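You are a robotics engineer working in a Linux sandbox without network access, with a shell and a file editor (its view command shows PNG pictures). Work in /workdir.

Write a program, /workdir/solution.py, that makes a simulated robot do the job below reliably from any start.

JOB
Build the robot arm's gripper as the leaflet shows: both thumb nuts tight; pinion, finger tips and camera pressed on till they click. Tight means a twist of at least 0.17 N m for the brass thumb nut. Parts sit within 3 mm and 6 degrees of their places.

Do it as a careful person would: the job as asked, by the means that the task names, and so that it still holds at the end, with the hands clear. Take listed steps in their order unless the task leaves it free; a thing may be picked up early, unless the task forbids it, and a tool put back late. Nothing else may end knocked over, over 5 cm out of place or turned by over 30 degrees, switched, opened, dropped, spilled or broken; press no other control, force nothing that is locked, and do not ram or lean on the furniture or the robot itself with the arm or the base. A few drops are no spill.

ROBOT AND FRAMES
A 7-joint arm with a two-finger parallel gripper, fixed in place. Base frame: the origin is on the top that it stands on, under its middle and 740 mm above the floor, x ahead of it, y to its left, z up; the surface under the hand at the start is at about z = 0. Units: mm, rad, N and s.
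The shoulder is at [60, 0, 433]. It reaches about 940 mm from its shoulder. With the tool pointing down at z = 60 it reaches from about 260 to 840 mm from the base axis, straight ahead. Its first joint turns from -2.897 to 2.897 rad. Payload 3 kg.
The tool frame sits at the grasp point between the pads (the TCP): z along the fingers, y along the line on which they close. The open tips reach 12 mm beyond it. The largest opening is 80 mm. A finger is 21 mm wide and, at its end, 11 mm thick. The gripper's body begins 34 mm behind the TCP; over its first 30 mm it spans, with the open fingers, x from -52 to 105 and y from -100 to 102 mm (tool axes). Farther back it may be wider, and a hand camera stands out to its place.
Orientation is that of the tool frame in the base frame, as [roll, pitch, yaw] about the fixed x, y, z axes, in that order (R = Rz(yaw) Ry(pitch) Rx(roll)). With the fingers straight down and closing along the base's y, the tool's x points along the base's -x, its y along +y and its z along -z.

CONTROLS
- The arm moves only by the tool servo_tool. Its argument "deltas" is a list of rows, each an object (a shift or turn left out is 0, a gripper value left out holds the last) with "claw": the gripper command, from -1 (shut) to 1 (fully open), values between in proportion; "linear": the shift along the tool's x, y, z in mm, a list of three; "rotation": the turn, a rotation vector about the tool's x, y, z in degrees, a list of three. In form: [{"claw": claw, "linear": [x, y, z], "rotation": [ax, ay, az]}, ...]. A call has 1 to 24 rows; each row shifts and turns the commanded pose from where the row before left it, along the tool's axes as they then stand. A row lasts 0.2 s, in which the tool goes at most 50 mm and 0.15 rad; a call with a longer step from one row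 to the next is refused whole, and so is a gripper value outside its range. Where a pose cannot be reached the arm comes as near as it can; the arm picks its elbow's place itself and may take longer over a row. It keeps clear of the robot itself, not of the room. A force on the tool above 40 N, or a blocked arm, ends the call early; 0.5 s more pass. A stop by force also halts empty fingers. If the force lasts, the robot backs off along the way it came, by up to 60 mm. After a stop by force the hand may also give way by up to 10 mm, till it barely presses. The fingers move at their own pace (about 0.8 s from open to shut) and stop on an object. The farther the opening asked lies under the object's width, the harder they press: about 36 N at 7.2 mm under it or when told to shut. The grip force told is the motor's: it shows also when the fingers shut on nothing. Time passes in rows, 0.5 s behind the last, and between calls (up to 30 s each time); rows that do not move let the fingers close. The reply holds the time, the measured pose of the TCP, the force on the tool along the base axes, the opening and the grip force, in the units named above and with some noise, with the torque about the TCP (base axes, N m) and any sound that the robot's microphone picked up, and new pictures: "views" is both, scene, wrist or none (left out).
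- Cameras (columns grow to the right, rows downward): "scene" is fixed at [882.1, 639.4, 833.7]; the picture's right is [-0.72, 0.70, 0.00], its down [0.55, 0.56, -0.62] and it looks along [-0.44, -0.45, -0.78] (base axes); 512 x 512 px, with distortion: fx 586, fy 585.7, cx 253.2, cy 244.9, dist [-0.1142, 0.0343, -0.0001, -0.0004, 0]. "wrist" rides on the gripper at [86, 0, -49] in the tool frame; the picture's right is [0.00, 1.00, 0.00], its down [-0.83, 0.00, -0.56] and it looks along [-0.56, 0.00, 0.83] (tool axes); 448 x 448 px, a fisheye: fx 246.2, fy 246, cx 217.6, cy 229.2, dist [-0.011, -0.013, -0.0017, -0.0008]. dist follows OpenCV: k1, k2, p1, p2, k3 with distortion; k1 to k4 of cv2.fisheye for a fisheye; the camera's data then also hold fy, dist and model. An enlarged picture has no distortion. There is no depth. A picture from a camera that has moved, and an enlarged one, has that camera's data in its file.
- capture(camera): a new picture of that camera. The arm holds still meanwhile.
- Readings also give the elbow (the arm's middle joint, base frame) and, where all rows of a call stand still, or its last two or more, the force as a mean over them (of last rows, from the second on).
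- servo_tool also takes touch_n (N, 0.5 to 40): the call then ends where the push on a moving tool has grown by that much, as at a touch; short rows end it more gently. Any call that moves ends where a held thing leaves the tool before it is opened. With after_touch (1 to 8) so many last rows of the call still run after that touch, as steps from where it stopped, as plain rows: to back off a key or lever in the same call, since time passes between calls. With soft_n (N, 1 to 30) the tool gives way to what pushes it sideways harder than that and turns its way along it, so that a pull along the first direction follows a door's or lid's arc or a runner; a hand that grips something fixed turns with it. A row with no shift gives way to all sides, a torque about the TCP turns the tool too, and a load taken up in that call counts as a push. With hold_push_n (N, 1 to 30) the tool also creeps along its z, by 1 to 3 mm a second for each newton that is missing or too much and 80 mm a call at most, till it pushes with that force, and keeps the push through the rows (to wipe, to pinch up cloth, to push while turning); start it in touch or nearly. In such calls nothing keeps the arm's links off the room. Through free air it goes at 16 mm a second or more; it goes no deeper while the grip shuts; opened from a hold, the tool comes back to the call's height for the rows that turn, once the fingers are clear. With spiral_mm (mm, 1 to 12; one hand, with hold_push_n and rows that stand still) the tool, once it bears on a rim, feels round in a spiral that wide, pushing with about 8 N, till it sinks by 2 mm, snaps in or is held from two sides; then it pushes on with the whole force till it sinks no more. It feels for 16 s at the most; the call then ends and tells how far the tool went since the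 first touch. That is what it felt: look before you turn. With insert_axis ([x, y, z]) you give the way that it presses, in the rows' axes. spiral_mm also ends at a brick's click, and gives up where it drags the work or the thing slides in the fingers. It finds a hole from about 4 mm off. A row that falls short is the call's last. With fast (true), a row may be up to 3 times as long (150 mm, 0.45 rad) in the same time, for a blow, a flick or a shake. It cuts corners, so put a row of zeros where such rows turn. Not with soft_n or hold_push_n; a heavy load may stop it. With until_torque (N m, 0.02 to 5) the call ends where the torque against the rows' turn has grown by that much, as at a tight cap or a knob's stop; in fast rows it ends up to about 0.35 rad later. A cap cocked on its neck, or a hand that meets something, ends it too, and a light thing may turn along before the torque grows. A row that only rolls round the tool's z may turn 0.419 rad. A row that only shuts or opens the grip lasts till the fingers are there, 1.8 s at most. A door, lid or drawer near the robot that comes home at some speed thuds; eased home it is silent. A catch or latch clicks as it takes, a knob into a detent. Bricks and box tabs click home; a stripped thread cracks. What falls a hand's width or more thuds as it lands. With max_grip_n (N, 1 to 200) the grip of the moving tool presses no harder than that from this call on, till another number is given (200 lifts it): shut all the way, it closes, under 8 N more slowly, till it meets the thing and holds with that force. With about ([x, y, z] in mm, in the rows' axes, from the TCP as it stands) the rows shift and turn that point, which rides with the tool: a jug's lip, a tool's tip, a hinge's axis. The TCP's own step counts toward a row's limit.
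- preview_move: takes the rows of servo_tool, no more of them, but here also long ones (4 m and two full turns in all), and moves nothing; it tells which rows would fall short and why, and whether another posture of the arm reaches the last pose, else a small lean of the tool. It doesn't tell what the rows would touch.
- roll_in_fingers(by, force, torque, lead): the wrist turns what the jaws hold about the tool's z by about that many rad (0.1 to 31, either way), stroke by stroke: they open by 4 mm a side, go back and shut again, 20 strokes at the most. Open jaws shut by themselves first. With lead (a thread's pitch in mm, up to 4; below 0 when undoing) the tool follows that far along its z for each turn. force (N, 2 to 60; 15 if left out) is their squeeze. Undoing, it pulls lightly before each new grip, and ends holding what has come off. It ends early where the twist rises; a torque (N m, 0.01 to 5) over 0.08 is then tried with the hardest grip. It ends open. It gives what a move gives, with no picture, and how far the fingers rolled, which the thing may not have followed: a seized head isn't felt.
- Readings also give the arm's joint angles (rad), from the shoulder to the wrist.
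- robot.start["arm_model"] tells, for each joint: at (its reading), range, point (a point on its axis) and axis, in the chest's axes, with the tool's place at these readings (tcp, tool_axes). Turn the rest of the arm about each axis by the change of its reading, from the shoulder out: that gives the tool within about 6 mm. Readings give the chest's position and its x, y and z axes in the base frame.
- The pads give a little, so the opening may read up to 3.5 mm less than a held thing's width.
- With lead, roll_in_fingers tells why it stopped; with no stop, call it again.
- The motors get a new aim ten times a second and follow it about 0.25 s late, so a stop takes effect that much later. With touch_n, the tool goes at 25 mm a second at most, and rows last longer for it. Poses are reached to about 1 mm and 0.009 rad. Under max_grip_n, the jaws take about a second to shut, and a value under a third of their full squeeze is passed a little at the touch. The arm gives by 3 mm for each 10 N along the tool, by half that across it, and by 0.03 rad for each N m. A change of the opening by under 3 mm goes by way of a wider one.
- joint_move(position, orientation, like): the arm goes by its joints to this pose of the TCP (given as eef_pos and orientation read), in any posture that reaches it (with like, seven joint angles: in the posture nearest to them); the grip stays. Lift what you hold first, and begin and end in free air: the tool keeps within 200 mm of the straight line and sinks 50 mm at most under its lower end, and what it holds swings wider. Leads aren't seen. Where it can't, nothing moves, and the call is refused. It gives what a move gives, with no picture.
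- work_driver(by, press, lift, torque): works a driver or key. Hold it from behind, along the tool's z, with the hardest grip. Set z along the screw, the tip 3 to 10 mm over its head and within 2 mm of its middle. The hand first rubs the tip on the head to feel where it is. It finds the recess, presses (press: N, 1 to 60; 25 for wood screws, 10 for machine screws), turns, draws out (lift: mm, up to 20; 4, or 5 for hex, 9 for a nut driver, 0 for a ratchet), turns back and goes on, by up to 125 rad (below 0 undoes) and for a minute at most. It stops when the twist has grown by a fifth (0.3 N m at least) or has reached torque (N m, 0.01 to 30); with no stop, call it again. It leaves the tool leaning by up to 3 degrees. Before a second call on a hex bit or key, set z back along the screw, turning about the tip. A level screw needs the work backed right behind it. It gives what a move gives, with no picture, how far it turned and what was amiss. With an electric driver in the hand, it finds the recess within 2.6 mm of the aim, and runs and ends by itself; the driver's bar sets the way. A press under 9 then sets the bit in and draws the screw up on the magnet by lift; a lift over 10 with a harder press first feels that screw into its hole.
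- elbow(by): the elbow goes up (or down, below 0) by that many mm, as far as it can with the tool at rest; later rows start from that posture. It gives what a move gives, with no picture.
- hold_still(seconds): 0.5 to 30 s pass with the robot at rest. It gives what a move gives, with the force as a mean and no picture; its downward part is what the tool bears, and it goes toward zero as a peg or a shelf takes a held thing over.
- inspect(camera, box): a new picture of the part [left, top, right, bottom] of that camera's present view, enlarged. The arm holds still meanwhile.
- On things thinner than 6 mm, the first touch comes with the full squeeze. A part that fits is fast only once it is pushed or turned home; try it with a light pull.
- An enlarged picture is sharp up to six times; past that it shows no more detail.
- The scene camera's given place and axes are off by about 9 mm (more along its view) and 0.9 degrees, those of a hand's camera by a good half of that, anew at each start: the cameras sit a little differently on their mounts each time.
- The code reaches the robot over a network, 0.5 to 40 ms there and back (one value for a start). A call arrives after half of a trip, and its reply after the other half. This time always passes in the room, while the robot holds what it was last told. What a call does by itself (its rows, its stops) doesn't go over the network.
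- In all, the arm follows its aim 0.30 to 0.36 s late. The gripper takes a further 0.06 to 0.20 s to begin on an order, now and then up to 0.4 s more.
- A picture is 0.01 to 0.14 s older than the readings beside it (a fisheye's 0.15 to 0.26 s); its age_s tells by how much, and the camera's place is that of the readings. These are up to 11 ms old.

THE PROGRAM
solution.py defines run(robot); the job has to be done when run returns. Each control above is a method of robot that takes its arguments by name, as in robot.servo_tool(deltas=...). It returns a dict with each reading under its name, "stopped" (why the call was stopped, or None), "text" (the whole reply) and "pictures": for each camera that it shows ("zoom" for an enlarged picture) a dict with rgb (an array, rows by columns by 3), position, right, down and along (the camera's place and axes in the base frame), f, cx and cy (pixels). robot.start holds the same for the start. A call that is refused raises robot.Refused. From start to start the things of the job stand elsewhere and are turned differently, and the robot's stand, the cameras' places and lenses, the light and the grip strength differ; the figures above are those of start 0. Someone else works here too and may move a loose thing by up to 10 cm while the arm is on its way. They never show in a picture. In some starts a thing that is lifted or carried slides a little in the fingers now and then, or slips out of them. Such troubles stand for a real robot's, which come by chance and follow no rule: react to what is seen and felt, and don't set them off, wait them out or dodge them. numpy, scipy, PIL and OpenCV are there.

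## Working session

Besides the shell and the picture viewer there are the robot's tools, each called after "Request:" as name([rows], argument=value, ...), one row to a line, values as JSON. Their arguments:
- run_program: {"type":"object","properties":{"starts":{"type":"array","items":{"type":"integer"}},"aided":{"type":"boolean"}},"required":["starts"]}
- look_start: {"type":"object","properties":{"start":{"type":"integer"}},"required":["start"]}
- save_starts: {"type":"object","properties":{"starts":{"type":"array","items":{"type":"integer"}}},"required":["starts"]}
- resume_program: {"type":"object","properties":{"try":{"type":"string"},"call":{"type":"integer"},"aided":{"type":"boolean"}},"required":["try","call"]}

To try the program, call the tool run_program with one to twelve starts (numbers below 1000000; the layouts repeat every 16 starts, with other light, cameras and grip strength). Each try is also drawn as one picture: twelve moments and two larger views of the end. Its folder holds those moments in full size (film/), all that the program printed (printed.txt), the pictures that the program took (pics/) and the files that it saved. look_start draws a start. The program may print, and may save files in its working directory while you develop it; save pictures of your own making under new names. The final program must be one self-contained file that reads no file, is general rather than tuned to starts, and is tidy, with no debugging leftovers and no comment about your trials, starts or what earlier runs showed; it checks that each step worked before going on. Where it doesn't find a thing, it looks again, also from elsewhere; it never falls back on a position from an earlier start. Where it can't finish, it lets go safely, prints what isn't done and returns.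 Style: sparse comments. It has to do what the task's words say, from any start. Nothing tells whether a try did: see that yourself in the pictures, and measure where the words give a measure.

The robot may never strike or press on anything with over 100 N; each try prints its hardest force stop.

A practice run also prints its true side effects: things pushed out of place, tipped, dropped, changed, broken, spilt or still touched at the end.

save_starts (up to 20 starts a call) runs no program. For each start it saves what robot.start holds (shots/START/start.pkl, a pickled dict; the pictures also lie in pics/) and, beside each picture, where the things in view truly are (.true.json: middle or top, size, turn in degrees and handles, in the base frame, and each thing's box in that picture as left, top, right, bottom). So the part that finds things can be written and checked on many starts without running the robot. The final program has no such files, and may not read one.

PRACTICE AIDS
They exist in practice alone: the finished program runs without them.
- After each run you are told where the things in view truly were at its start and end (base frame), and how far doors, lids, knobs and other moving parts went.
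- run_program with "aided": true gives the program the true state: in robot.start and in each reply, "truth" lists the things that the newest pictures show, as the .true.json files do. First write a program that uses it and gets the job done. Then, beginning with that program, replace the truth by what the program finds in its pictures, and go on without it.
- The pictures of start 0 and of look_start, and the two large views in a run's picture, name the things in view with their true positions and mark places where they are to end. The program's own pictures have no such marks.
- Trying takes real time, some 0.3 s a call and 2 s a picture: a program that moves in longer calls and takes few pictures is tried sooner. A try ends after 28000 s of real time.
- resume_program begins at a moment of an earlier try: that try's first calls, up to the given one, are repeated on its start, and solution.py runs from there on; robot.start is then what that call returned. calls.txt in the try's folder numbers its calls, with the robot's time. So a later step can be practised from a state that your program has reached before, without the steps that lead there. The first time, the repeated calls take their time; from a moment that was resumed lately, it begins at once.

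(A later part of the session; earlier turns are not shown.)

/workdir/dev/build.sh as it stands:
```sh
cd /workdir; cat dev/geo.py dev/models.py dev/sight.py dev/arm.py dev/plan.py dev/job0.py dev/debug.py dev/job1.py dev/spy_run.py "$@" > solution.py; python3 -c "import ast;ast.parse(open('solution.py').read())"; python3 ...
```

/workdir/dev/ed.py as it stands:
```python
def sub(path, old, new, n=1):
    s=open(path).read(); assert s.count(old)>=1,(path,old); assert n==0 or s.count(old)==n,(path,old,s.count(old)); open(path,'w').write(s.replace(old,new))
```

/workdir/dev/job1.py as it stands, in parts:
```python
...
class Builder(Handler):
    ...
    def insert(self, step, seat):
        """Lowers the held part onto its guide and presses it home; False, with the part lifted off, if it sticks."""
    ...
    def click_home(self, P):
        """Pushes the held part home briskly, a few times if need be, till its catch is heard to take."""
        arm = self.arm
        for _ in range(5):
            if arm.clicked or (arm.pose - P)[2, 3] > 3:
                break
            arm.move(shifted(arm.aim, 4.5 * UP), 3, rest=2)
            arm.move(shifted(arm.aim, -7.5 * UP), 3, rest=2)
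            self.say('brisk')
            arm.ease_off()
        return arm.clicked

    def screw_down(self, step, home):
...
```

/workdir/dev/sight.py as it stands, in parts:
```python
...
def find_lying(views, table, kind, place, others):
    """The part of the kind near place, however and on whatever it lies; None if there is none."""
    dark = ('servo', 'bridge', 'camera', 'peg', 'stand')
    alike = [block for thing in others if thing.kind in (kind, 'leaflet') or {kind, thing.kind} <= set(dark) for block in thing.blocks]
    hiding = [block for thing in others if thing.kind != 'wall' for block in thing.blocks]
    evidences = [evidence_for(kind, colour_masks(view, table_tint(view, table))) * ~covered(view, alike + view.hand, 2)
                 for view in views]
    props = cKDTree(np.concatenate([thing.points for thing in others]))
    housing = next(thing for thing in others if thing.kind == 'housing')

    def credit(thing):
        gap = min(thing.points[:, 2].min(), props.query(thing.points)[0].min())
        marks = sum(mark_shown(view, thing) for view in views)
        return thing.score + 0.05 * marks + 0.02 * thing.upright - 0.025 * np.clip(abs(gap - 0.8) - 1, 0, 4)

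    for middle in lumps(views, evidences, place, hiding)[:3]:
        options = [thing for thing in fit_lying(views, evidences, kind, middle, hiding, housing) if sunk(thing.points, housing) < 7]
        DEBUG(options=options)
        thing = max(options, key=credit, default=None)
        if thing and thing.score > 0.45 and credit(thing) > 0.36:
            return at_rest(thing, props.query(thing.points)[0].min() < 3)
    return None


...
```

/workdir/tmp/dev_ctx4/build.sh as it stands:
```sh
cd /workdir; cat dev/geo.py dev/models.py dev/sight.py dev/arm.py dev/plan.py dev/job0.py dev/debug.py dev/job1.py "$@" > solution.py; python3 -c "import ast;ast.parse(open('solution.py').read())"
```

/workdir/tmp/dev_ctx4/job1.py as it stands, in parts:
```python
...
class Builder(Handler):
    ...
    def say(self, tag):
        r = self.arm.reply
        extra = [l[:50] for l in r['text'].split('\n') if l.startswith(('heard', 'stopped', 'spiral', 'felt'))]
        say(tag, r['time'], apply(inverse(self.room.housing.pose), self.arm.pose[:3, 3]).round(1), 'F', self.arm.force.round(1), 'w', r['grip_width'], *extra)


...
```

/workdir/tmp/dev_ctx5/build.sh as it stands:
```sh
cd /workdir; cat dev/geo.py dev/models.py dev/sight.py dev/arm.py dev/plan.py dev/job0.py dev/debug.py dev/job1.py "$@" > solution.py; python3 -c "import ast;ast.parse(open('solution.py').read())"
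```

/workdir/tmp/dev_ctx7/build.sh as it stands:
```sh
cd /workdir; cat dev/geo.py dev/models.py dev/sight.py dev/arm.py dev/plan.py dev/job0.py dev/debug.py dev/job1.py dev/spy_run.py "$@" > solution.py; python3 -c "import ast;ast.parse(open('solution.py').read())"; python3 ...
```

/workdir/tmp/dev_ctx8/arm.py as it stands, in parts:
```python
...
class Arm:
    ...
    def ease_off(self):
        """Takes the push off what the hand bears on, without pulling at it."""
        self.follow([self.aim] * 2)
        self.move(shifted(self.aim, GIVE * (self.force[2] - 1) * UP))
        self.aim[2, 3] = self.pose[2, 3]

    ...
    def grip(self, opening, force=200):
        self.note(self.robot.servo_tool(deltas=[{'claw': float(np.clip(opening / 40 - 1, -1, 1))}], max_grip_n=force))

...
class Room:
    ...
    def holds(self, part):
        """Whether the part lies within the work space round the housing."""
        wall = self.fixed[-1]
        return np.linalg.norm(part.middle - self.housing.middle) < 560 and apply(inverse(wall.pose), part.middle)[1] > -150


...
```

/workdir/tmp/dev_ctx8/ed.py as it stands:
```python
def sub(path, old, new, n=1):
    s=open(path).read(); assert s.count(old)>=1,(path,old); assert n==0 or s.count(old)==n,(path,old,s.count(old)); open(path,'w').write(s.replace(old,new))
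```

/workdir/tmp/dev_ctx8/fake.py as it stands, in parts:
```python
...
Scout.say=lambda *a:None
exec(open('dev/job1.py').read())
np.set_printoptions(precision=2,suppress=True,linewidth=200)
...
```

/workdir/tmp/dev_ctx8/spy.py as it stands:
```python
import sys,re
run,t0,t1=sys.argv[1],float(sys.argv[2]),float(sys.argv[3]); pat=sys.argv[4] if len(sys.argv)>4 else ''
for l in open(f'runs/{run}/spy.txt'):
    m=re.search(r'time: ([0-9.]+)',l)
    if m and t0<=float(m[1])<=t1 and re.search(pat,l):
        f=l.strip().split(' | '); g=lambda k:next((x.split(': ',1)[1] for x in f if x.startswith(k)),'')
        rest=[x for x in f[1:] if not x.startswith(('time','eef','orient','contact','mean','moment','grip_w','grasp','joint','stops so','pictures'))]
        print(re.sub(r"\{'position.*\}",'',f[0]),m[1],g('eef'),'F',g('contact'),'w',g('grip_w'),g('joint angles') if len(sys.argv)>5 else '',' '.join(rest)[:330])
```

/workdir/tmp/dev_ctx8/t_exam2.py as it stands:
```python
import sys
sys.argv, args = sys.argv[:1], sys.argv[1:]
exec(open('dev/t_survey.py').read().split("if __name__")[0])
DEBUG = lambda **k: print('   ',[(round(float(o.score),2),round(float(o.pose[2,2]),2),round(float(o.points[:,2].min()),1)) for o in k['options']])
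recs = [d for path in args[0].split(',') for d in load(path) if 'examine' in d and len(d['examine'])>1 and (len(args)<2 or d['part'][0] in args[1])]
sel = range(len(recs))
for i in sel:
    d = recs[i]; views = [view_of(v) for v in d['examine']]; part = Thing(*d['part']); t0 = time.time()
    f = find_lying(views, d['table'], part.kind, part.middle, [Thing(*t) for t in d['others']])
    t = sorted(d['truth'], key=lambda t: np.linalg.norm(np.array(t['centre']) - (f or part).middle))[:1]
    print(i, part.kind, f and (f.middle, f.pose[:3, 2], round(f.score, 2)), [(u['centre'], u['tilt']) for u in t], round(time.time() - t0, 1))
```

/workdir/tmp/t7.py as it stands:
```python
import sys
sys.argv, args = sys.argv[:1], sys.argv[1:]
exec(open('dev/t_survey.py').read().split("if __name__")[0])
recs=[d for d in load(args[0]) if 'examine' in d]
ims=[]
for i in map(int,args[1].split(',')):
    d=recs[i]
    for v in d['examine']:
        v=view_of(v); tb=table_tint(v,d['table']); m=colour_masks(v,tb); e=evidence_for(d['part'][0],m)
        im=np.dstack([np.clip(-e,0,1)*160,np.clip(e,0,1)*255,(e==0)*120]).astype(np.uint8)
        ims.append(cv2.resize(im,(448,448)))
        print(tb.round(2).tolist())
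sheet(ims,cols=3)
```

```bash
cd /workdir; python3 - <<'EOF'
import sys; sys.path.insert(0,'dev')
from ed import sub
sub('dev/sight.py',"""    dark = ('servo', 'bridge', 'camera', 'peg', 'stand')
    alike = [block for thing in others if thing.kind in (kind, 'leaflet') or {kind, thing.kind} <= set(dark) for block in thing.blocks]
""","""    dark = {'servo', 'bridge', 'camera', 'stand'}
    alike = [block for thing in others if thing.kind in (kind, 'leaflet') or {kind, thing.kind} <= dark for block in thing.blocks]
""")
EOF
python3 dev/t_exam2.py runs/049_start101/log.pkl | cut -c1-200; python3 tmp/t7.py runs/049_start101/log.pkl 0,1 > /dev/null
```

```text
    [(0.71, 1.0, 33.3), (0.66, -1.0, 28.0), (0.54, -0.39, 31.3), (0.54, 0.02, 32.7), (0.55, 0.01, 34.0), (0.52, -0.83, 30.5), (0.48, -0.01, 32.7), (0.47, -0.95, 28.6)]
0 camera (array([500.1, 188. ,  47.4]), array([0., 0., 1.]), np.float64(0.71)) [([500.0, 188.0, 48.0], 0)] 4.5
    [(0.68, 1.0, 33.4), (0.65, 1.0, 34.1), (0.34, -0.89, 31.0), (0.57, 1.0, 34.0), (0.67, 1.0, 33.3), (0.36, 0.78, 32.0), (0.38, -0.85, 34.7), (0.68, 1.0, 33.4)]
1 camera (array([500. , 187.7,  47.4]), array([0., 0., 1.]), np.float64(0.68)) [([500.0, 188.0, 48.0], 0)] 4.3
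```

```bash
cd /workdir; python3 - <<'EOF'
import sys; sys.path.insert(0,'dev')
from ed import sub
sub('dev/job1.py',"""        \"\"\"Pushes the held part home briskly, a few times if need be, till its catch is heard to take.\"\"\"
        arm = self.arm
        for _ in range(5):
            if arm.clicked or (arm.pose - P)[2, 3] > 3:
                break
""","""        \"\"\"Pushes the held part home briskly till its catch is heard to take, and lets go if the catch then holds.\"\"\"
        arm = self.arm
        for _ in range(7):
            if arm.clicked:
                arm.grip(self.grip.width + 6)
                self.say('let go')
                if arm.clicked:
                    return True
                arm.grip(0)
            if (arm.pose - P)[2, 3] > 3:
                break
""")
sub('dev/job1.py',"""            self.say('brisk')
            arm.ease_off()
        return arm.clicked
""","""            self.say('brisk')
            arm.ease_off()
        return arm.clicked
""")
EOF
python3 dev/spy.py 045_start53 790 815 | cut -c1-170; python3 dev/spy.py 042_start46 1080 1092 | cut -c1-170
```

```text
436 servo_tool {} rows=3 791.1 [411.8, 139.7, 113.4] F [-0.4, -0.7, 0.2] w 19.4  
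437 servo_tool {'touch_n': 4} rows=7 793.5 [411.5, 139.9, 95.7] F [-1.0, -1.2, 0.8] w 19.4  heard: snap stopped in row 7: the force on the tool changed by as much as was 
438 servo_tool {'hold_push_n': 5} rows=6 795.4 [411.5, 140.0, 95.7] F [-1.0, -1.0, 3.0] w 19.4  
439 servo_tool {} rows=2 796.4 [411.5, 140.0, 95.7] F [-0.2, -1.2, 2.8] w 19.4  
440 servo_tool {} rows=1 797.3 [411.5, 140.0, 95.6] F [-0.5, 0.4, 0.3] w 19.4  heard: pop
441 servo_tool {} rows=4 798.8 [411.2, 140.1, 99.3] F [0.0, -0.1, 0.3] w 19.4  
442 servo_tool {} rows=5 800.4 [411.6, 140.7, 95.1] F [0.0, -0.4, 9.8] w 19.4  heard: snap
443 servo_tool {} rows=2 801.5 [411.6, 140.7, 95.1] F [-1.0, -0.8, 9.6] w 19.4  
444 servo_tool {} rows=1 802.3 [411.9, 139.9, 95.5] F [1.1, 0.2, 3.8] w 19.4  
445 servo_tool {'max_grip_n': 200} rows=1 803.6 [410.9, 140.5, 94.6] F [-0.7, 0.3, -0.5] w 26.3  
446 servo_tool {} rows=4 805.0 [411.4, 139.6, 143.4] F [-0.4, 0.2, -0.4] w 26.3  
447 hold_still {'seconds': 0.5} rows=0 806.1 [411.6, 139.7, 143.4] F [0.2, 0.0, -0.4] w 26.3  
449 joint_move  rows=0 810.9 [369.5, -72.1, 197.9] F [0.1, 0.4, 0.1] w 26.3  
450 hold_still {'seconds': 0.5} rows=0 811.9 [369.5, -72.0, 197.9] F [0.2, 0.0, 0.5] w 26.3  
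452 servo_tool {'max_grip_n': 200} rows=1 813.2 [369.5, -72.0, 197.9] F [1.4, 0.2, 0.2] w 32.3  
453 joint_move  rows=0 815.0 [351.2, -79.7, 168.1] F [1.1, 0.0, 0.4] w 32.3  
533 servo_tool {'touch_n': 4} rows=7 1081.6 [538.8, 189.8, 96.4] F [-0.8, -0.2, 3.0] w 19.5  heard: snap
534 servo_tool {'hold_push_n': 5} rows=6 1083.5 [539.0, 190.1, 96.3] F [-1.2, -0.9, 4.9] w 19.5  
535 servo_tool {} rows=2 1084.6 [539.1, 190.2, 96.3] F [-0.8, -1.7, 6.3] w 19.5  
536 servo_tool {} rows=1 1085.4 [539.0, 190.2, 96.4] F [-0.5, 0.3, -0.1] w 19.5  
537 servo_tool {'max_grip_n': 200} rows=1 1086.5 [539.0, 190.2, 96.3] F [-0.8, 0.5, 0.4] w 25.6  heard: pop
538 servo_tool {} rows=3 1087.7 [537.9, 189.5, 135.6] F [-1.6, -1.0, -0.5] w 25.6  
539 joint_move  rows=0 1089.5 [500.8, 191.8, 196.2] F [0.4, 0.2, 0.3] w 25.6  
540 hold_still {'seconds': 0.5} rows=0 1090.5 [501.0, 191.8, 196.3] F [-0.7, -0.2, 0.6] w 25.6  
```

```bash
cd /workdir; cat > dev/exp_pop.py <<'EOF'


_grip = Arm.grip
FAKE = {'n': 0}
_install = Builder.install
def install(self, step, seat):
    FAKE['step'] = step.name
    _install(self, step, seat)
Builder.install = install
def grip(self, opening, force=200):
    _grip(self, opening, force)
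    name = FAKE.get('step')
    if self.clicked and opening > 0 and name in ('pinion', 'finger tip 1', 'finger tip 2', 'camera'):
        FAKE[name] = FAKE.get(name, 0) + 1
        if FAKE[name] == (2 if name in ('camera', 'finger tip 2') else 1):
            say('FAKE POP', name); self.clicked = False
Arm.grip = grip
EOF
sh dev/build.sh dev/exp_pop.py
```

```text
(no output)
```

Request:
run_program(starts=[101,102,107], aided=true)

```text
start 101: the program ran to its end; ended at 1196 s after 896 calls; force stops 20, the hardest at 50 N; side effects: none; picture: runs/050_start101/film.png
truly, at the start (base frame, mm): black gripper servo middle [480.0, 297.0, 23.0], turned -89.0 degrees; blue toothed jaw middle [381.0, 258.0, 29.0], turned 139.0 degrees; blue toothed jaw middle [564.0, 278.0, 29.0], turned 14.0 degrees; grey bridge plate middle [144.0, 135.0, 8.0], turned -63.0 degrees; orange pinion middle [628.0, 133.0, 6.0], turned 75.0 degrees; red finger tip middle [237.0, 263.0, 12.0], turned 4.0 degrees; red finger tip middle [454.0, 212.0, 12.0], turned -34.0 degrees; brass thumb nut middle [329.0, 181.0, 7.0], turned 13.0 degrees; brass thumb nut middle [283.0, 241.0, 7.0], turned 122.0 degrees; green camera middle [288.0, -53.0, 14.0], turned 113.0 degrees
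truly, at the end (base frame, mm): black gripper servo middle [444.0, 140.0, 46.0], turned 179.0 degrees; blue toothed jaw middle [381.0, 258.0, 29.0], turned 139.0 degrees; blue toothed jaw middle [564.0, 278.0, 29.0], turned 14.0 degrees; grey bridge plate middle [144.0, 135.0, 8.0], turned -63.0 degrees; orange pinion middle [377.0, -2.0, 6.0], turned -162.0 degrees; red finger tip middle [237.0, 263.0, 12.0], turned 4.0 degrees; red finger tip middle [416.0, 289.0, 12.0], turned 62.0 degrees; brass thumb nut middle [329.0, 181.0, 7.0], turned 13.0 degrees; brass thumb nut middle [283.0, 241.0, 7.0], turned 122.0 degrees; green camera middle [288.0, -53.0, 14.0], turned 113.0 degrees; leaflet middle [544.0, -160.0, 133.0], turned -173.0 degrees
Making room: the tip slipped out of the fingers.
Pinion: it does not go in.
Pinion: it does not sit right in the fingers.
Pinion: it does not sit right in the fingers.
Pinion: it does not go in.
Pinion: it does not sit right in the fingers.
Pinion: it does not sit right in the fingers.
Pinion: it does not go in.
Pinion: it does not sit right in the fingers.
Pinion: it does not go in.
Pinion: it does not sit right in the fingers.
Pinion: it does not go in.
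Stopped: the pinion could not be fitted.
Not fitted: pinion, jaw 1, jaw 2, bridge plate, thumb nut 1, thumb nut 2, finger tip 1, finger tip 2, camera.

start 102: the program ran to its end; ended at 1636 s after 1295 calls; force stops 21, the hardest at 55 N; side effects: none; picture: runs/050_start102/film.png
truly, at the start (base frame, mm): black gripper servo middle [253.0, -129.0, 23.0], turned -5.0 degrees; blue toothed jaw middle [442.0, -215.0, 29.0], turned 173.0 degrees; blue toothed jaw middle [548.0, -218.0, 29.0], turned 0.0 degrees; grey bridge plate middle [618.0, -75.0, 8.0], turned 34.0 degrees; orange pinion middle [312.0, -194.0, 6.0], turned -170.0 degrees; red finger tip middle [599.0, -165.0, 12.0], turned 135.0 degrees; red finger tip middle [811.0, -152.0, 12.0], turned -55.0 degrees; brass thumb nut middle [682.0, -184.0, 7.0], turned -40.0 degrees; brass thumb nut middle [495.0, -271.0, 7.0], turned -92.0 degrees; green camera middle [648.0, -277.0, 14.0], turned -105.0 degrees; leaflet middle [476.0, 129.0, 133.0], turned -1.0 degrees
truly, at the end (base frame, mm): black gripper servo middle [328.0, -7.0, 10.0], turned 114.0 degrees; blue toothed jaw middle [442.0, -215.0, 29.0], turned 173.0 degrees; blue toothed jaw middle [548.0, -218.0, 29.0], turned 0.0 degrees; grey bridge plate middle [618.0, -75.0, 8.0], turned 34.0 degrees; orange pinion middle [351.0, -150.0, 6.0], turned 113.0 degrees; red finger tip middle [599.0, -165.0, 12.0], turned 135.0 degrees; red finger tip middle [811.0, -152.0, 12.0], turned -55.0 degrees; brass thumb nut middle [682.0, -184.0, 7.0], turned -40.0 degrees; brass thumb nut middle [495.0, -271.0, 7.0], turned -92.0 degrees; green camera middle [648.0, -277.0, 14.0], turned -105.0 degrees; leaflet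 middle [476.0, 134.0, 133.0], turned -1.0 degrees
Pinion: it does not go in.
Pinion: it does not go in.
Pinion: it does not sit right in the fingers.
Pinion: it does not go in.
Pinion: the pinion slipped out of the fingers.
Pinion: the fingers did not close on the pinion.
Pinion: it does not go in.
Pinion: it does not go in.
Pinion: it does not go in.
Pinion: it does not go in.
Pinion: it does not go in.
Stopped: the pinion could not be fitted.
Not fitted: pinion, jaw 1, jaw 2, bridge plate, thumb nut 1, thumb nut 2, finger tip 1, finger tip 2, camera.

start 107: the program ran to its end; ended at 261 s after 206 calls; force stops 1, the hardest at 40 N; side effects: none; picture: runs/050_start107/film.png
truly, at the start (base frame, mm): black gripper servo middle [645.0, 110.0, 23.0], turned 141.0 degrees; blue toothed jaw middle [739.0, 322.0, 29.0], turned -18.0 degrees; blue toothed jaw middle [767.0, 103.0, 29.0], turned -28.0 degrees; grey bridge plate middle [185.0, 82.0, 8.0], turned -156.0 degrees; orange pinion middle [596.0, 340.0, 6.0], turned -16.0 degrees; red finger tip middle [340.0, 260.0, 12.0], turned 160.0 degrees; red finger tip middle [652.0, 190.0, 12.0], turned -48.0 degrees; brass thumb nut middle [242.0, 269.0, 7.0], turned 152.0 degrees; brass thumb nut middle [498.0, 303.0, 7.0], turned 77.0 degrees; green camera middle [387.0, 220.0, 14.0], turned 8.0 degrees; leaflet middle [527.0, -67.0, 133.0], turned -180.0 degrees
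truly, at the end (base frame, mm): black gripper servo middle [394.0, 335.0, 23.0], turned 119.0 degrees; blue toothed jaw middle [739.0, 322.0, 29.0], turned -18.0 degrees; blue toothed jaw middle [767.0, 103.0, 29.0], turned -28.0 degrees; grey bridge plate middle [185.0, 82.0, 8.0], turned -156.0 degrees; orange pinion middle [399.0, 327.0, 45.0], turned -61.0 degrees; red finger tip middle [340.0, 260.0, 12.0], turned 160.0 degrees; red finger tip middle [652.0, 190.0, 12.0], turned -48.0 degrees; brass thumb nut middle [242.0, 269.0, 7.0], turned 152.0 degrees; brass thumb nut middle [498.0, 303.0, 7.0], turned 77.0 degrees; green camera middle [387.0, 220.0, 14.0], turned 8.0 degrees; leaflet middle [527.0, -67.0, 133.0], turned -180.0 degrees
Pinion: it does not go in.
Stopped: the hand met something on its way.
Not fitted: pinion, jaw 1, jaw 2, bridge plate, thumb nut 1, thumb nut 2, finger tip 1, finger tip 2, camera.
```

```bash
cd /workdir; awk '/== pinion/{f=1} f' runs/050_start107/say.txt | cut -c1-170 | head -40; grep -n "passed its limit" runs/050_start107/spy.txt | cut -c1-400
```

```text
== pinion 74.7
located pinion [596.5 340.4] 7 0.84 1.0
close [ 0.5 -0.4] -0.004 1.0
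down 92.0 [ 97.4 149.9  13.9] F [ 0.8  0.1 -1.3] w 49.1
held [-0.1  0.  -0.7] [ 0.3  0.  -0. ] 0.96 w 34.0 35.3 ('true', array([ 0. , -0.1,  0.1]), 0)
slide [ 0. -0.  0.] [0. 0. 0.] 0.0 0.99 0.98 ('true', array([0.1, 0. , 0.4]), 0) 
in 105.9 [ 0.3  0.1 60.5] F [ 0.2 -0.2  0.6] w 34.0 heard: snap stopped in row 5: the force on the tool changed by
pressed, left 0.3 107.8 [ 0.6  0.2 60.4] F [-1.2 -0.4  4.7] w 34.0
FAKE POP pinion
let go 111.1 [ 0.8  0.2 59.2] F [ 0.  -0.2  0.4] w 41.0
brisk 115.7 [ 0.9  0.6 59.4] F [-1.5 -0.4  7.1] w 34.0
brisk 120.9 [ 0.3  0.6 59.3] F [-1.9 -1.1 10.1] w 34.0
brisk 126.1 [ 0.5  0.2 59.2] F [-2.7 -1.5 10.6] w 34.0
brisk 131.4 [ 0.7  0.1 59.2] F [-2.5 -1.1 10.5] w 34.0
brisk 136.6 [ 1.1  0.5 59. ] F [-2.4 -1.  10.2] w 34.0
brisk 141.8 [ 1.1  0.1 59.3] F [-1.8 -0.3 12.2] w 34.0
brisk 147.1 [ 1.   0.2 59.2] F [-3.2 -1.4 12.9] w 34.0
slide [-0.   0.  -1.1] [ 0.    -0.002  0.   ] 1.1 0.99 1.0 ('true', array([-0.1, -0.2, -0.5]), 0) 
in 155.2 [ 0.2  0.3 59.3] F [ 0.6 -0.8 -0.1] w 34.0 stopped in row 5: the force on the tool changed by
pressed, left -0.9 157.2 [ 0.4  0.4 59.2] F [-1.2 -0.2  4.1] w 34.0
brisk 162.4 [ 0.4  0.4 59.3] F [-1.5 -0.6  8.1] w 34.0
brisk 167.6 [ 0.4  0.7 59.1] F [-2.5 -1.5 13.3] w 34.0
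brisk 172.9 [ 0.2  0.2 59. ] F [-2.6 -1.4 10.2] w 34.0
brisk 178.1 [ 1.1  0.1 59.1] F [-2.7 -1.7 10.2] w 34.0
brisk 183.3 [ 0.5  0.5 59.3] F [-2.6 -1.2 10.3] w 34.0
brisk 188.6 [ 0.7  0.5 59.1] F [-3.2 -1.3 12.6] w 34.0
brisk 193.8 [ 0.6 -0.4 59.1] F [-2.4 -0.8 10.1] w 34.0
slide [-0.   0.  -1.1] [ 0.    -0.008  0.   ] 1.2 0.99 1.0 ('true', array([-0.1, -0.1, -1. ]), 0) SLID
in 206.0 [ 0.4 -0.3 59.3] F [0.3 0.2 1.1] w 34.0 stopped in row 5: the force on the tool changed by
pressed, left 0.3 207.9 [ 0.5 -0.4 59.3] F [-0.3  0.2  3.9] w 34.0
brisk 213.1 [ 0.   0.1 59.3] F [-0.7 -2.   9.2] w 34.0
brisk 218.3 [ 0.4 -0.2 59.1] F [-1.6  0.   9.4] w 34.0
brisk 223.6 [ 0.4 -0.3 59.3] F [-2.3 -0.3 12. ] w 34.0
brisk 228.8 [ 0.3 -0.1 59.2] F [-2.7 -0.5 12.3] w 34.0
brisk 234.1 [ 0.6 -0.1 59. ] F [-2.7 -1.2 10.4] w 34.0
brisk 239.3 [ 0.6  0.1 59.1] F [-2.9 -0.9 10.5] w 34.0
brisk 244.5 [ 0.2 -0.5 59.2] F [-2.2  0.6 11.8] w 34.0
!! Pinion: it does not go in.
!! Stopped: the hand met something on its way.
set down 255.4 [-98.4 136.3  49. ] F [0.5 0.5 1.3] w 34.3 stopped in row 2: the force on the tool changed by
199:199 servo_tool {} rows=3 | time: 253.2 | eef_pos: [400.3, 326.0, 49.1] | orientation: [3.142, -0.012, -0.412] | contact_force: [-0.3, 0.1, 0.9] | moment: [-0.04, -0.01, -0.02] | grip_width: 34.4 | grasp_force: 31.6 | joint angles: [0.759, 0.67, -0.005, 2.367, -0.08, 0.099, -1.895] | joints allow a turn about the tool's z of: [4.887, -2.443] | stops so far: 1, the hardest at 40 N | stopped in r
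```

```bash
cd /workdir; rm dev/exp_pop.py; cat runs/04*/spy.txt runs/03*/spy.txt | grep -o "heard: [^|]*" | sort | uniq -c | sort -rn | head; sh dev/build.sh
```

```text
    149 heard: snap 
    137 heard: snap
     31 heard: pop
     12 heard: thud 
      1 heard: pop 
```

Request:
run_program(starts=[109,110,111,112,113,114,115,116,117,118,119,120], aided=true)

```text
start 109: the program ran to its end; ended at 883 s after 535 calls; force stops 0; side effects: none; picture: runs/051_start109/film.png
truly, at the start (base frame, mm): black gripper servo middle [477.0, -414.0, 23.0], turned 38.0 degrees; blue toothed jaw middle [220.0, -247.0, 29.0], turned -174.0 degrees; blue toothed jaw middle [252.0, -40.0, 29.0], turned 70.0 degrees; grey bridge plate middle [668.0, -409.0, 8.0], turned 19.0 degrees; orange pinion middle [286.0, -112.0, 6.0], turned -63.0 degrees; red finger tip middle [352.0, -377.0, 12.0], turned -16.0 degrees; red finger tip middle [477.0, -485.0, 12.0], turned -82.0 degrees; brass thumb nut middle [416.0, -161.0, 7.0], turned 143.0 degrees; brass thumb nut middle [666.0, -516.0, 7.0], turned 144.0 degrees; green camera middle [530.0, -281.0, 14.0], turned -156.0 degrees
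truly, at the end (base frame, mm): black gripper servo middle [403.0, -318.0, 30.0], turned -45.0 degrees; blue toothed jaw middle [405.0, -305.0, 63.0], turned -45.0 degrees; blue toothed jaw middle [387.0, -318.0, 63.0], turned 136.0 degrees; grey bridge plate middle [396.0, -311.0, 67.0], turned -45.0 degrees; red finger tip middle [369.0, -285.0, 90.0], turned -45.0 degrees; red finger tip middle [422.0, -338.0, 90.0], turned -45.0 degrees; brass thumb nut middle [363.0, -344.0, 71.0], turned -22.0 degrees; brass thumb nut middle [428.0, -279.0, 71.0], turned -65.0 degrees; green camera middle [327.0, -310.0, 48.0], turned 45.0 degrees; leaflet middle [557.0, -65.0, 133.0], turned -50.0 degrees
Pinion: the pinion is not where it was seen.
The gripper is built.

start 110: the program ran to its end; ended at 910 s after 568 calls; force stops 0; side effects: none; picture: runs/051_start110/film.png
truly, at the start (base frame, mm): black gripper servo middle [636.0, 317.0, 23.0], turned -13.0 degrees; blue toothed jaw middle [735.0, 84.0, 29.0], turned -24.0 degrees; blue toothed jaw middle [467.0, 290.0, 29.0], turned -26.0 degrees; grey bridge plate middle [158.0, 179.0, 8.0], turned -145.0 degrees; orange pinion middle [753.0, 214.0, 6.0], turned 113.0 degrees; red finger tip middle [251.0, 347.0, 12.0], turned 43.0 degrees; red finger tip middle [228.0, 270.0, 12.0], turned 170.0 degrees; brass thumb nut middle [379.0, 90.0, 7.0], turned 125.0 degrees; brass thumb nut middle [316.0, 280.0, 7.0], turned 146.0 degrees; green camera middle [313.0, 164.0, 14.0], turned 159.0 degrees; leaflet middle [563.0, -111.0, 133.0], turned 174.0 degrees
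truly, at the end (base frame, mm): black gripper servo middle [490.0, 190.0, 30.0], turned -180.0 degrees; blue toothed jaw middle [503.0, 201.0, 63.0], turned 0.0 degrees; blue toothed jaw middle [497.0, 179.0, 63.0], turned -180.0 degrees; grey bridge plate middle [500.0, 190.0, 67.0], turned 180.0 degrees; red finger tip middle [538.0, 190.0, 90.0], turned 0.0 degrees; red finger tip middle [462.0, 190.0, 90.0], turned 180.0 degrees; brass thumb nut middle [500.0, 236.0, 71.0], turned -150.0 degrees; brass thumb nut middle [500.0, 144.0, 71.0], turned 131.0 degrees; green camera middle [550.0, 238.0, 48.0], turned -180.0 degrees; leaflet middle [563.0, -111.0, 133.0], turned 174.0 degrees
Finger tip 1: the tip slipped out of the fingers.
The gripper is built.

start 111: the program ran to its end; ended at 1041 s after 622 calls; force stops 0; side effects: none; picture: runs/051_start111/film.png
truly, at the start (base frame, mm): black gripper servo middle [100.0, 371.0, 23.0], turned 63.0 degrees; blue toothed jaw middle [402.0, 749.0, 29.0], turned 179.0 degrees; blue toothed jaw middle [536.0, 660.0, 29.0], turned -165.0 degrees; grey bridge plate middle [221.0, 303.0, 8.0], turned -83.0 degrees; orange pinion middle [307.0, 581.0, 6.0], turned 71.0 degrees; red finger tip middle [337.0, 399.0, 12.0], turned 131.0 degrees; red finger tip middle [261.0, 131.0, 12.0], turned -31.0 degrees; brass thumb nut middle [-48.0, 295.0, 7.0], turned 63.0 degrees; brass thumb nut middle [29.0, 337.0, 7.0], turned -124.0 degrees; green camera middle [123.0, 267.0, 14.0], turned -8.0 degrees; leaflet middle [529.0, 298.0, 133.0], turned -144.0 degrees
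truly, at the end (base frame, mm): black gripper servo middle [247.0, 445.0, 30.0], turned -135.0 degrees; blue toothed jaw middle [247.0, 462.0, 63.0], turned 45.0 degrees; blue toothed jaw middle [260.0, 442.0, 63.0], turned -135.0 degrees; grey bridge plate middle [255.0, 452.0, 67.0], turned -135.0 degrees; red finger tip middle [281.0, 478.0, 90.0], turned -135.0 degrees; red finger tip middle [227.0, 425.0, 90.0], turned 45.0 degrees; brass thumb nut middle [287.0, 420.0, 71.0], turned 8.0 degrees; brass thumb nut middle [222.0, 485.0, 71.0], turned 25.0 degrees; green camera middle [256.0, 522.0, 48.0], turned -135.0 degrees; leaflet middle [529.0, 298.0, 133.0], turned -144.0 degrees
Pinion: the pinion is not where it was seen.
Thumb nut 2: the nut slipped out of the fingers.
The gripper is built.

start 112: the program ran to its end; ended at 883 s after 555 calls; force stops 0; side effects: none; picture: runs/051_start112/film.png
truly, at the start (base frame, mm): black gripper servo middle [559.0, 328.0, 23.0], turned 78.0 degrees; blue toothed jaw middle [782.0, 256.0, 29.0], turned 73.0 degrees; blue toothed jaw middle [328.0, 146.0, 29.0], turned 17.0 degrees; grey bridge plate middle [145.0, 198.0, 8.0], turned -3.0 degrees; orange pinion middle [502.0, 74.0, 6.0], turned -92.0 degrees; red finger tip middle [355.0, 291.0, 12.0], turned -165.0 degrees; red finger tip middle [402.0, 183.0, 12.0], turned 26.0 degrees; brass thumb nut middle [579.0, 265.0, 7.0], turned -120.0 degrees; brass thumb nut middle [372.0, 338.0, 7.0], turned 147.0 degrees; green camera middle [438.0, 314.0, 14.0], turned -22.0 degrees; leaflet middle [388.0, -107.0, 133.0], turned 180.0 degrees
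truly, at the end (base frame, mm): black gripper servo middle [490.0, 190.0, 30.0], turned -180.0 degrees; blue toothed jaw middle [498.0, 179.0, 63.0], turned -180.0 degrees; blue toothed jaw middle [503.0, 201.0, 63.0], turned 1.0 degrees; grey bridge plate middle [501.0, 190.0, 67.0], turned 0.0 degrees; orange pinion middle [500.0, 190.0, 52.0], turned -45.0 degrees; red finger tip middle [463.0, 190.0, 90.0], turned -180.0 degrees; red finger tip middle [538.0, 190.0, 90.0], turned 0.0 degrees; brass thumb nut middle [500.0, 144.0, 71.0], turned -56.0 degrees; brass thumb nut middle [500.0, 236.0, 71.0], turned 57.0 degrees; green camera middle [550.0, 238.0, 48.0], turned -90.0 degrees; leaflet middle [388.0, -107.0, 133.0], turned 180.0 degrees
Bridge plate: the bridge is not where it was seen.
The gripper is built.

start 113: the program ran to its end; ended at 862 s after 535 calls; force stops 0; side effects: none; picture: runs/051_start113/film.png
truly, at the start (base frame, mm): black gripper servo middle [629.0, 198.0, 23.0], turned -66.0 degrees; blue toothed jaw middle [624.0, 276.0, 29.0], turned -165.0 degrees; blue toothed jaw middle [525.0, 61.0, 29.0], turned 50.0 degrees; grey bridge plate middle [372.0, 101.0, 8.0], turned 71.0 degrees; orange pinion middle [322.0, 245.0, 6.0], turned -60.0 degrees; red finger tip middle [235.0, 109.0, 12.0], turned 112.0 degrees; red finger tip middle [340.0, 344.0, 12.0], turned -149.0 degrees; brass thumb nut middle [544.0, 228.0, 8.0], turned 107.0 degrees; brass thumb nut middle [399.0, 275.0, 7.0], turned -107.0 degrees; green camera middle [250.0, 218.0, 14.0], turned 18.0 degrees; leaflet middle [434.0, -116.0, 133.0], turned 177.0 degrees
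truly, at the end (base frame, mm): black gripper servo middle [440.0, 190.0, 30.0], turned -179.0 degrees; blue toothed jaw middle [448.0, 179.0, 63.0], turned -180.0 degrees; blue toothed jaw middle [452.0, 201.0, 63.0], turned 0.0 degrees; grey bridge plate middle [450.0, 190.0, 67.0], turned 0.0 degrees; red finger tip middle [412.0, 190.0, 90.0], turned 0.0 degrees; red finger tip middle [487.0, 190.0, 90.0], turned 180.0 degrees; brass thumb nut middle [450.0, 144.0, 71.0], turned -114.0 degrees; brass thumb nut middle [450.0, 236.0, 71.0], turned -26.0 degrees; green camera middle [500.0, 238.0, 48.0], turned -90.0 degrees; leaflet middle [434.0, -116.0, 133.0], turned 177.0 degrees
The gripper is built.

start 114: the program ran to its end; ended at 846 s after 497 calls; force stops 0; side effects: none; picture: runs/051_start114/film.png
truly, at the start (base frame, mm): black gripper servo middle [275.0, 6.0, 23.0], turned -16.0 degrees; blue toothed jaw middle [424.0, 48.0, 29.0], turned -73.0 degrees; blue toothed jaw middle [501.0, 116.0, 29.0], turned -42.0 degrees; grey bridge plate middle [548.0, 506.0, 8.0], turned 74.0 degrees; orange pinion middle [561.0, 226.0, 6.0], turned 172.0 degrees; red finger tip middle [552.0, 155.0, 12.0], turned 26.0 degrees; red finger tip middle [649.0, 411.0, 12.0], turned 97.0 degrees; brass thumb nut middle [625.0, 272.0, 7.0], turned -178.0 degrees; brass thumb nut middle [310.0, 318.0, 7.0], turned -21.0 degrees; green camera middle [581.0, 291.0, 14.0], turned -131.0 degrees; leaflet middle [223.0, 470.0, 133.0], turned 41.0 degrees
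truly, at the end (base frame, mm): black gripper servo middle [460.0, 262.0, 30.0], turned 45.0 degrees; blue toothed jaw middle [446.0, 265.0, 63.0], turned 45.0 degrees; blue toothed jaw middle [460.0, 245.0, 63.0], turned -135.0 degrees; grey bridge plate middle [453.0, 255.0, 67.0], turned 45.0 degrees; red finger tip middle [426.0, 228.0, 90.0], turned 44.0 degrees; red finger tip middle [479.0, 282.0, 90.0], turned 45.0 degrees; brass thumb nut middle [485.0, 222.0, 71.0], turned -36.0 degrees; brass thumb nut middle [420.0, 287.0, 71.0], turned -5.0 degrees; green camera middle [451.0, 185.0, 48.0], turned 135.0 degrees; leaflet middle [223.0, 470.0, 133.0], turned 41.0 degrees
The gripper is built.

start 115: the program ran to its end; ended at 873 s after 533 calls; force stops 0; side effects: none; picture: runs/051_start115/film.png
truly, at the start (base frame, mm): black gripper servo middle [493.0, -200.0, 23.0], turned -26.0 degrees; blue toothed jaw middle [673.0, -553.0, 29.0], turned 127.0 degrees; blue toothed jaw middle [476.0, -452.0, 29.0], turned 86.0 degrees; grey bridge plate middle [237.0, -139.0, 8.0], turned 120.0 degrees; orange pinion middle [645.0, -401.0, 6.0], turned -179.0 degrees; red finger tip middle [497.0, -366.0, 12.0], turned 46.0 degrees; red finger tip middle [255.0, 31.0, 12.0], turned -39.0 degrees; brass thumb nut middle [394.0, -184.0, 8.0], turned 153.0 degrees; brass thumb nut middle [327.0, -143.0, 7.0], turned 84.0 degrees; green camera middle [435.0, -74.0, 14.0], turned -35.0 degrees
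truly, at the end (base frame, mm): black gripper servo middle [410.0, -283.0, 30.0], turned 135.0 degrees; blue toothed jaw middle [408.0, -297.0, 63.0], turned 135.0 degrees; blue toothed jaw middle [428.0, -284.0, 63.0], turned -45.0 degrees; grey bridge plate middle [418.0, -290.0, 67.0], turned 135.0 degrees; red finger tip middle [445.0, -317.0, 90.0], turned -45.0 degrees; red finger tip middle [391.0, -263.0, 90.0], turned -45.0 degrees; brass thumb nut middle [385.0, -322.0, 71.0], turned 44.0 degrees; brass thumb nut middle [450.0, -257.0, 71.0], turned -129.0 degrees; green camera middle [486.0, -291.0, 48.0], turned 45.0 degrees; leaflet middle [213.0, -469.0, 133.0], turned 132.0 degrees
The gripper is built.

start 116: the program ran to its end; ended at 819 s after 487 calls; force stops 0; side effects: none; picture: runs/051_start116/film.png
truly, at the start (base frame, mm): black gripper servo middle [561.0, 79.0, 23.0], turned 151.0 degrees; blue toothed jaw middle [683.0, 189.0, 29.0], turned -125.0 degrees; blue toothed jaw middle [818.0, 237.0, 29.0], turned 128.0 degrees; grey bridge plate middle [374.0, 180.0, 8.0], turned -155.0 degrees; orange pinion middle [651.0, 279.0, 6.0], turned 168.0 degrees; red finger tip middle [535.0, 258.0, 12.0], turned -105.0 degrees; red finger tip middle [382.0, 54.0, 12.0], turned 173.0 degrees; brass thumb nut middle [450.0, 330.0, 7.0], turned 128.0 degrees; brass thumb nut middle [217.0, 261.0, 7.0], turned -107.0 degrees; green camera middle [342.0, 287.0, 14.0], turned 76.0 degrees; leaflet middle [585.0, -87.0, 133.0], turned -178.0 degrees
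truly, at the end (base frame, mm): black gripper servo middle [490.0, 190.0, 30.0], turned 180.0 degrees; blue toothed jaw middle [498.0, 179.0, 63.0], turned 180.0 degrees; blue toothed jaw middle [503.0, 201.0, 63.0], turned 0.0 degrees; grey bridge plate middle [500.0, 190.0, 67.0], turned -180.0 degrees; red finger tip middle [462.0, 190.0, 90.0], turned 180.0 degrees; red finger tip middle [538.0, 190.0, 90.0], turned 0.0 degrees; brass thumb nut middle [500.0, 236.0, 71.0], turned -25.0 degrees; brass thumb nut middle [500.0, 144.0, 71.0], turned -140.0 degrees; green camera middle [550.0, 238.0, 48.0], turned 90.0 degrees; leaflet middle [585.0, -87.0, 133.0], turned -178.0 degrees
The gripper is built.

start 117: the program ran to its end; ended at 1482 s after 747 calls; force stops 0; side effects: none; picture: runs/051_start117/film.png
truly, at the start (base frame, mm): black gripper servo middle [480.0, 297.0, 23.0], turned -89.0 degrees; blue toothed jaw middle [381.0, 258.0, 29.0], turned 139.0 degrees; blue toothed jaw middle [564.0, 278.0, 29.0], turned 14.0 degrees; grey bridge plate middle [144.0, 135.0, 8.0], turned -63.0 degrees; orange pinion middle [628.0, 133.0, 6.0], turned 75.0 degrees; red finger tip middle [237.0, 263.0, 12.0], turned 4.0 degrees; red finger tip middle [454.0, 212.0, 12.0], turned -34.0 degrees; brass thumb nut middle [329.0, 181.0, 7.0], turned 13.0 degrees; brass thumb nut middle [283.0, 241.0, 7.0], turned 122.0 degrees; green camera middle [288.0, -53.0, 14.0], turned 113.0 degrees
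truly, at the end (base frame, mm): black gripper servo middle [599.0, 75.0, 23.0], turned 0.0 degrees; blue toothed jaw middle [381.0, 258.0, 29.0], turned 139.0 degrees; blue toothed jaw middle [564.0, 278.0, 29.0], turned 14.0 degrees; grey bridge plate middle [144.0, 135.0, 8.0], turned -63.0 degrees; orange pinion middle [633.0, 141.0, 6.0], turned 56.0 degrees; red finger tip middle [237.0, 263.0, 12.0], turned 4.0 degrees; red finger tip middle [598.0, 201.0, 12.0], turned -97.0 degrees; brass thumb nut middle [329.0, 181.0, 7.0], turned 13.0 degrees; brass thumb nut middle [283.0, 241.0, 7.0], turned 122.0 degrees; green camera middle [288.0, -53.0, 14.0], turned 113.0 degrees; leaflet middle [544.0, -160.0, 133.0], turned -173.0 degrees
Servo: it does not go in.
Servo: the servo slipped out of the fingers.
Servo: it does not go in.
Servo: it does not go in.
Servo: it does not go in.
Servo: it does not go in.
Servo: it does not go in.
Servo: it does not go in.
Servo: the servo slipped out of the fingers.
Servo: it does not go in.
Stopped: the servo could not be fitted.
Not fitted: servo, pinion, jaw 1, jaw 2, bridge plate, thumb nut 1, thumb nut 2, finger tip 1, finger tip 2, camera.

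start 118: the program ran to its end; ended at 950 s after 611 calls; force stops 0; side effects: none; picture: runs/051_start118/film.png
truly, at the start (base frame, mm): black gripper servo middle [253.0, -129.0, 23.0], turned -5.0 degrees; blue toothed jaw middle [442.0, -215.0, 29.0], turned 173.0 degrees; blue toothed jaw middle [548.0, -218.0, 29.0], turned 0.0 degrees; grey bridge plate middle [618.0, -75.0, 8.0], turned 34.0 degrees; orange pinion middle [312.0, -194.0, 6.0], turned -170.0 degrees; red finger tip middle [599.0, -165.0, 12.0], turned 135.0 degrees; red finger tip middle [811.0, -152.0, 12.0], turned -55.0 degrees; brass thumb nut middle [682.0, -184.0, 7.0], turned -40.0 degrees; brass thumb nut middle [495.0, -271.0, 7.0], turned -92.0 degrees; green camera middle [648.0, -277.0, 14.0], turned -105.0 degrees; leaflet middle [476.0, 129.0, 133.0], turned -1.0 degrees
truly, at the end (base frame, mm): black gripper servo middle [510.0, -140.0, 30.0], turned 1.0 degrees; blue toothed jaw middle [499.0, -151.0, 63.0], turned 180.0 degrees; blue toothed jaw middle [502.0, -128.0, 63.0], turned 0.0 degrees; grey bridge plate middle [500.0, -140.0, 67.0], turned 0.0 degrees; red finger tip middle [463.0, -140.0, 90.0], turned 0.0 degrees; red finger tip middle [537.0, -139.0, 90.0], turned 0.0 degrees; brass thumb nut middle [500.0, -94.0, 71.0], turned -83.0 degrees; brass thumb nut middle [500.0, -186.0, 71.0], turned -36.0 degrees; green camera middle [450.0, -188.0, 48.0], turned -180.0 degrees; leaflet middle [476.0, 129.0, 133.0], turned -1.0 degrees
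Finger tip 2: the tip is not where it was seen.
Camera: it does not sit right in the fingers.
The gripper is built.

start 119: the program ran to its end; ended at 1005 s after 584 calls; force stops 0; side effects: none; picture: runs/051_start119/film.png
truly, at the start (base frame, mm): black gripper servo middle [422.0, 164.0, 23.0], turned 65.0 degrees; blue toothed jaw middle [470.0, 246.0, 29.0], turned -49.0 degrees; blue toothed jaw middle [659.0, 449.0, 29.0], turned 25.0 degrees; grey bridge plate middle [108.0, 169.0, 8.0], turned -6.0 degrees; orange pinion middle [505.0, 504.0, 6.0], turned 14.0 degrees; red finger tip middle [225.0, 111.0, 12.0], turned -78.0 degrees; red finger tip middle [343.0, 32.0, 12.0], turned -142.0 degrees; brass thumb nut middle [227.0, 270.0, 7.0], turned -46.0 degrees; brass thumb nut middle [310.0, 397.0, 7.0], turned -28.0 degrees; green camera middle [240.0, 223.0, 14.0], turned 86.0 degrees
truly, at the end (base frame, mm): black gripper servo middle [389.0, 304.0, 30.0], turned -136.0 degrees; blue toothed jaw middle [390.0, 322.0, 63.0], turned 45.0 degrees; blue toothed jaw middle [403.0, 302.0, 63.0], turned -135.0 degrees; grey bridge plate middle [395.0, 312.0, 67.0], turned 45.0 degrees; red finger tip middle [423.0, 339.0, 90.0], turned -135.0 degrees; red finger tip middle [370.0, 285.0, 90.0], turned -135.0 degrees; brass thumb nut middle [363.0, 344.0, 71.0], turned 75.0 degrees; brass thumb nut middle [429.0, 279.0, 71.0], turned -168.0 degrees; green camera middle [397.0, 380.0, 48.0], turned 45.0 degrees; leaflet middle [594.0, 68.0, 133.0], turned -135.0 degrees
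Jaw 2: the jaw slipped out of the fingers.
The gripper is built.

start 120: the program ran to its end; ended at 1101 s after 684 calls; force stops 0; side effects: none; picture: runs/051_start120/film.png
truly, at the start (base frame, mm): black gripper servo middle [553.0, 80.0, 23.0], turned -129.0 degrees; blue toothed jaw middle [339.0, 249.0, 29.0], turned 72.0 degrees; blue toothed jaw middle [860.0, 235.0, 29.0], turned 104.0 degrees; grey bridge plate middle [275.0, 79.0, 8.0], turned 119.0 degrees; orange pinion middle [700.0, 240.0, 6.0], turned -180.0 degrees; red finger tip middle [375.0, 159.0, 12.0], turned 48.0 degrees; red finger tip middle [243.0, 324.0, 12.0], turned 162.0 degrees; brass thumb nut middle [464.0, 313.0, 7.0], turned 30.0 degrees; brass thumb nut middle [401.0, 216.0, 7.0], turned 6.0 degrees; green camera middle [455.0, 79.0, 14.0], turned -21.0 degrees; leaflet middle [542.0, -124.0, 133.0], turned -171.0 degrees
truly, at the end (base frame, mm): black gripper servo middle [490.0, 190.0, 30.0], turned -180.0 degrees; blue toothed jaw middle [504.0, 202.0, 63.0], turned 0.0 degrees; blue toothed jaw middle [499.0, 178.0, 63.0], turned 180.0 degrees; grey bridge plate middle [500.0, 190.0, 67.0], turned 0.0 degrees; red finger tip middle [539.0, 190.0, 90.0], turned 0.0 degrees; red finger tip middle [463.0, 190.0, 90.0], turned -180.0 degrees; brass thumb nut middle [500.0, 236.0, 71.0], turned -117.0 degrees; brass thumb nut middle [500.0, 144.0, 71.0], turned 165.0 degrees; green camera middle [550.0, 238.0, 48.0], turned 180.0 degrees; leaflet middle [542.0, -124.0, 133.0], turned -171.0 degrees
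Pinion: the pinion is not where it was seen.
Camera: the camera slipped out of the fingers.
Camera: the camera slipped out of the fingers.
The gripper is built.
```

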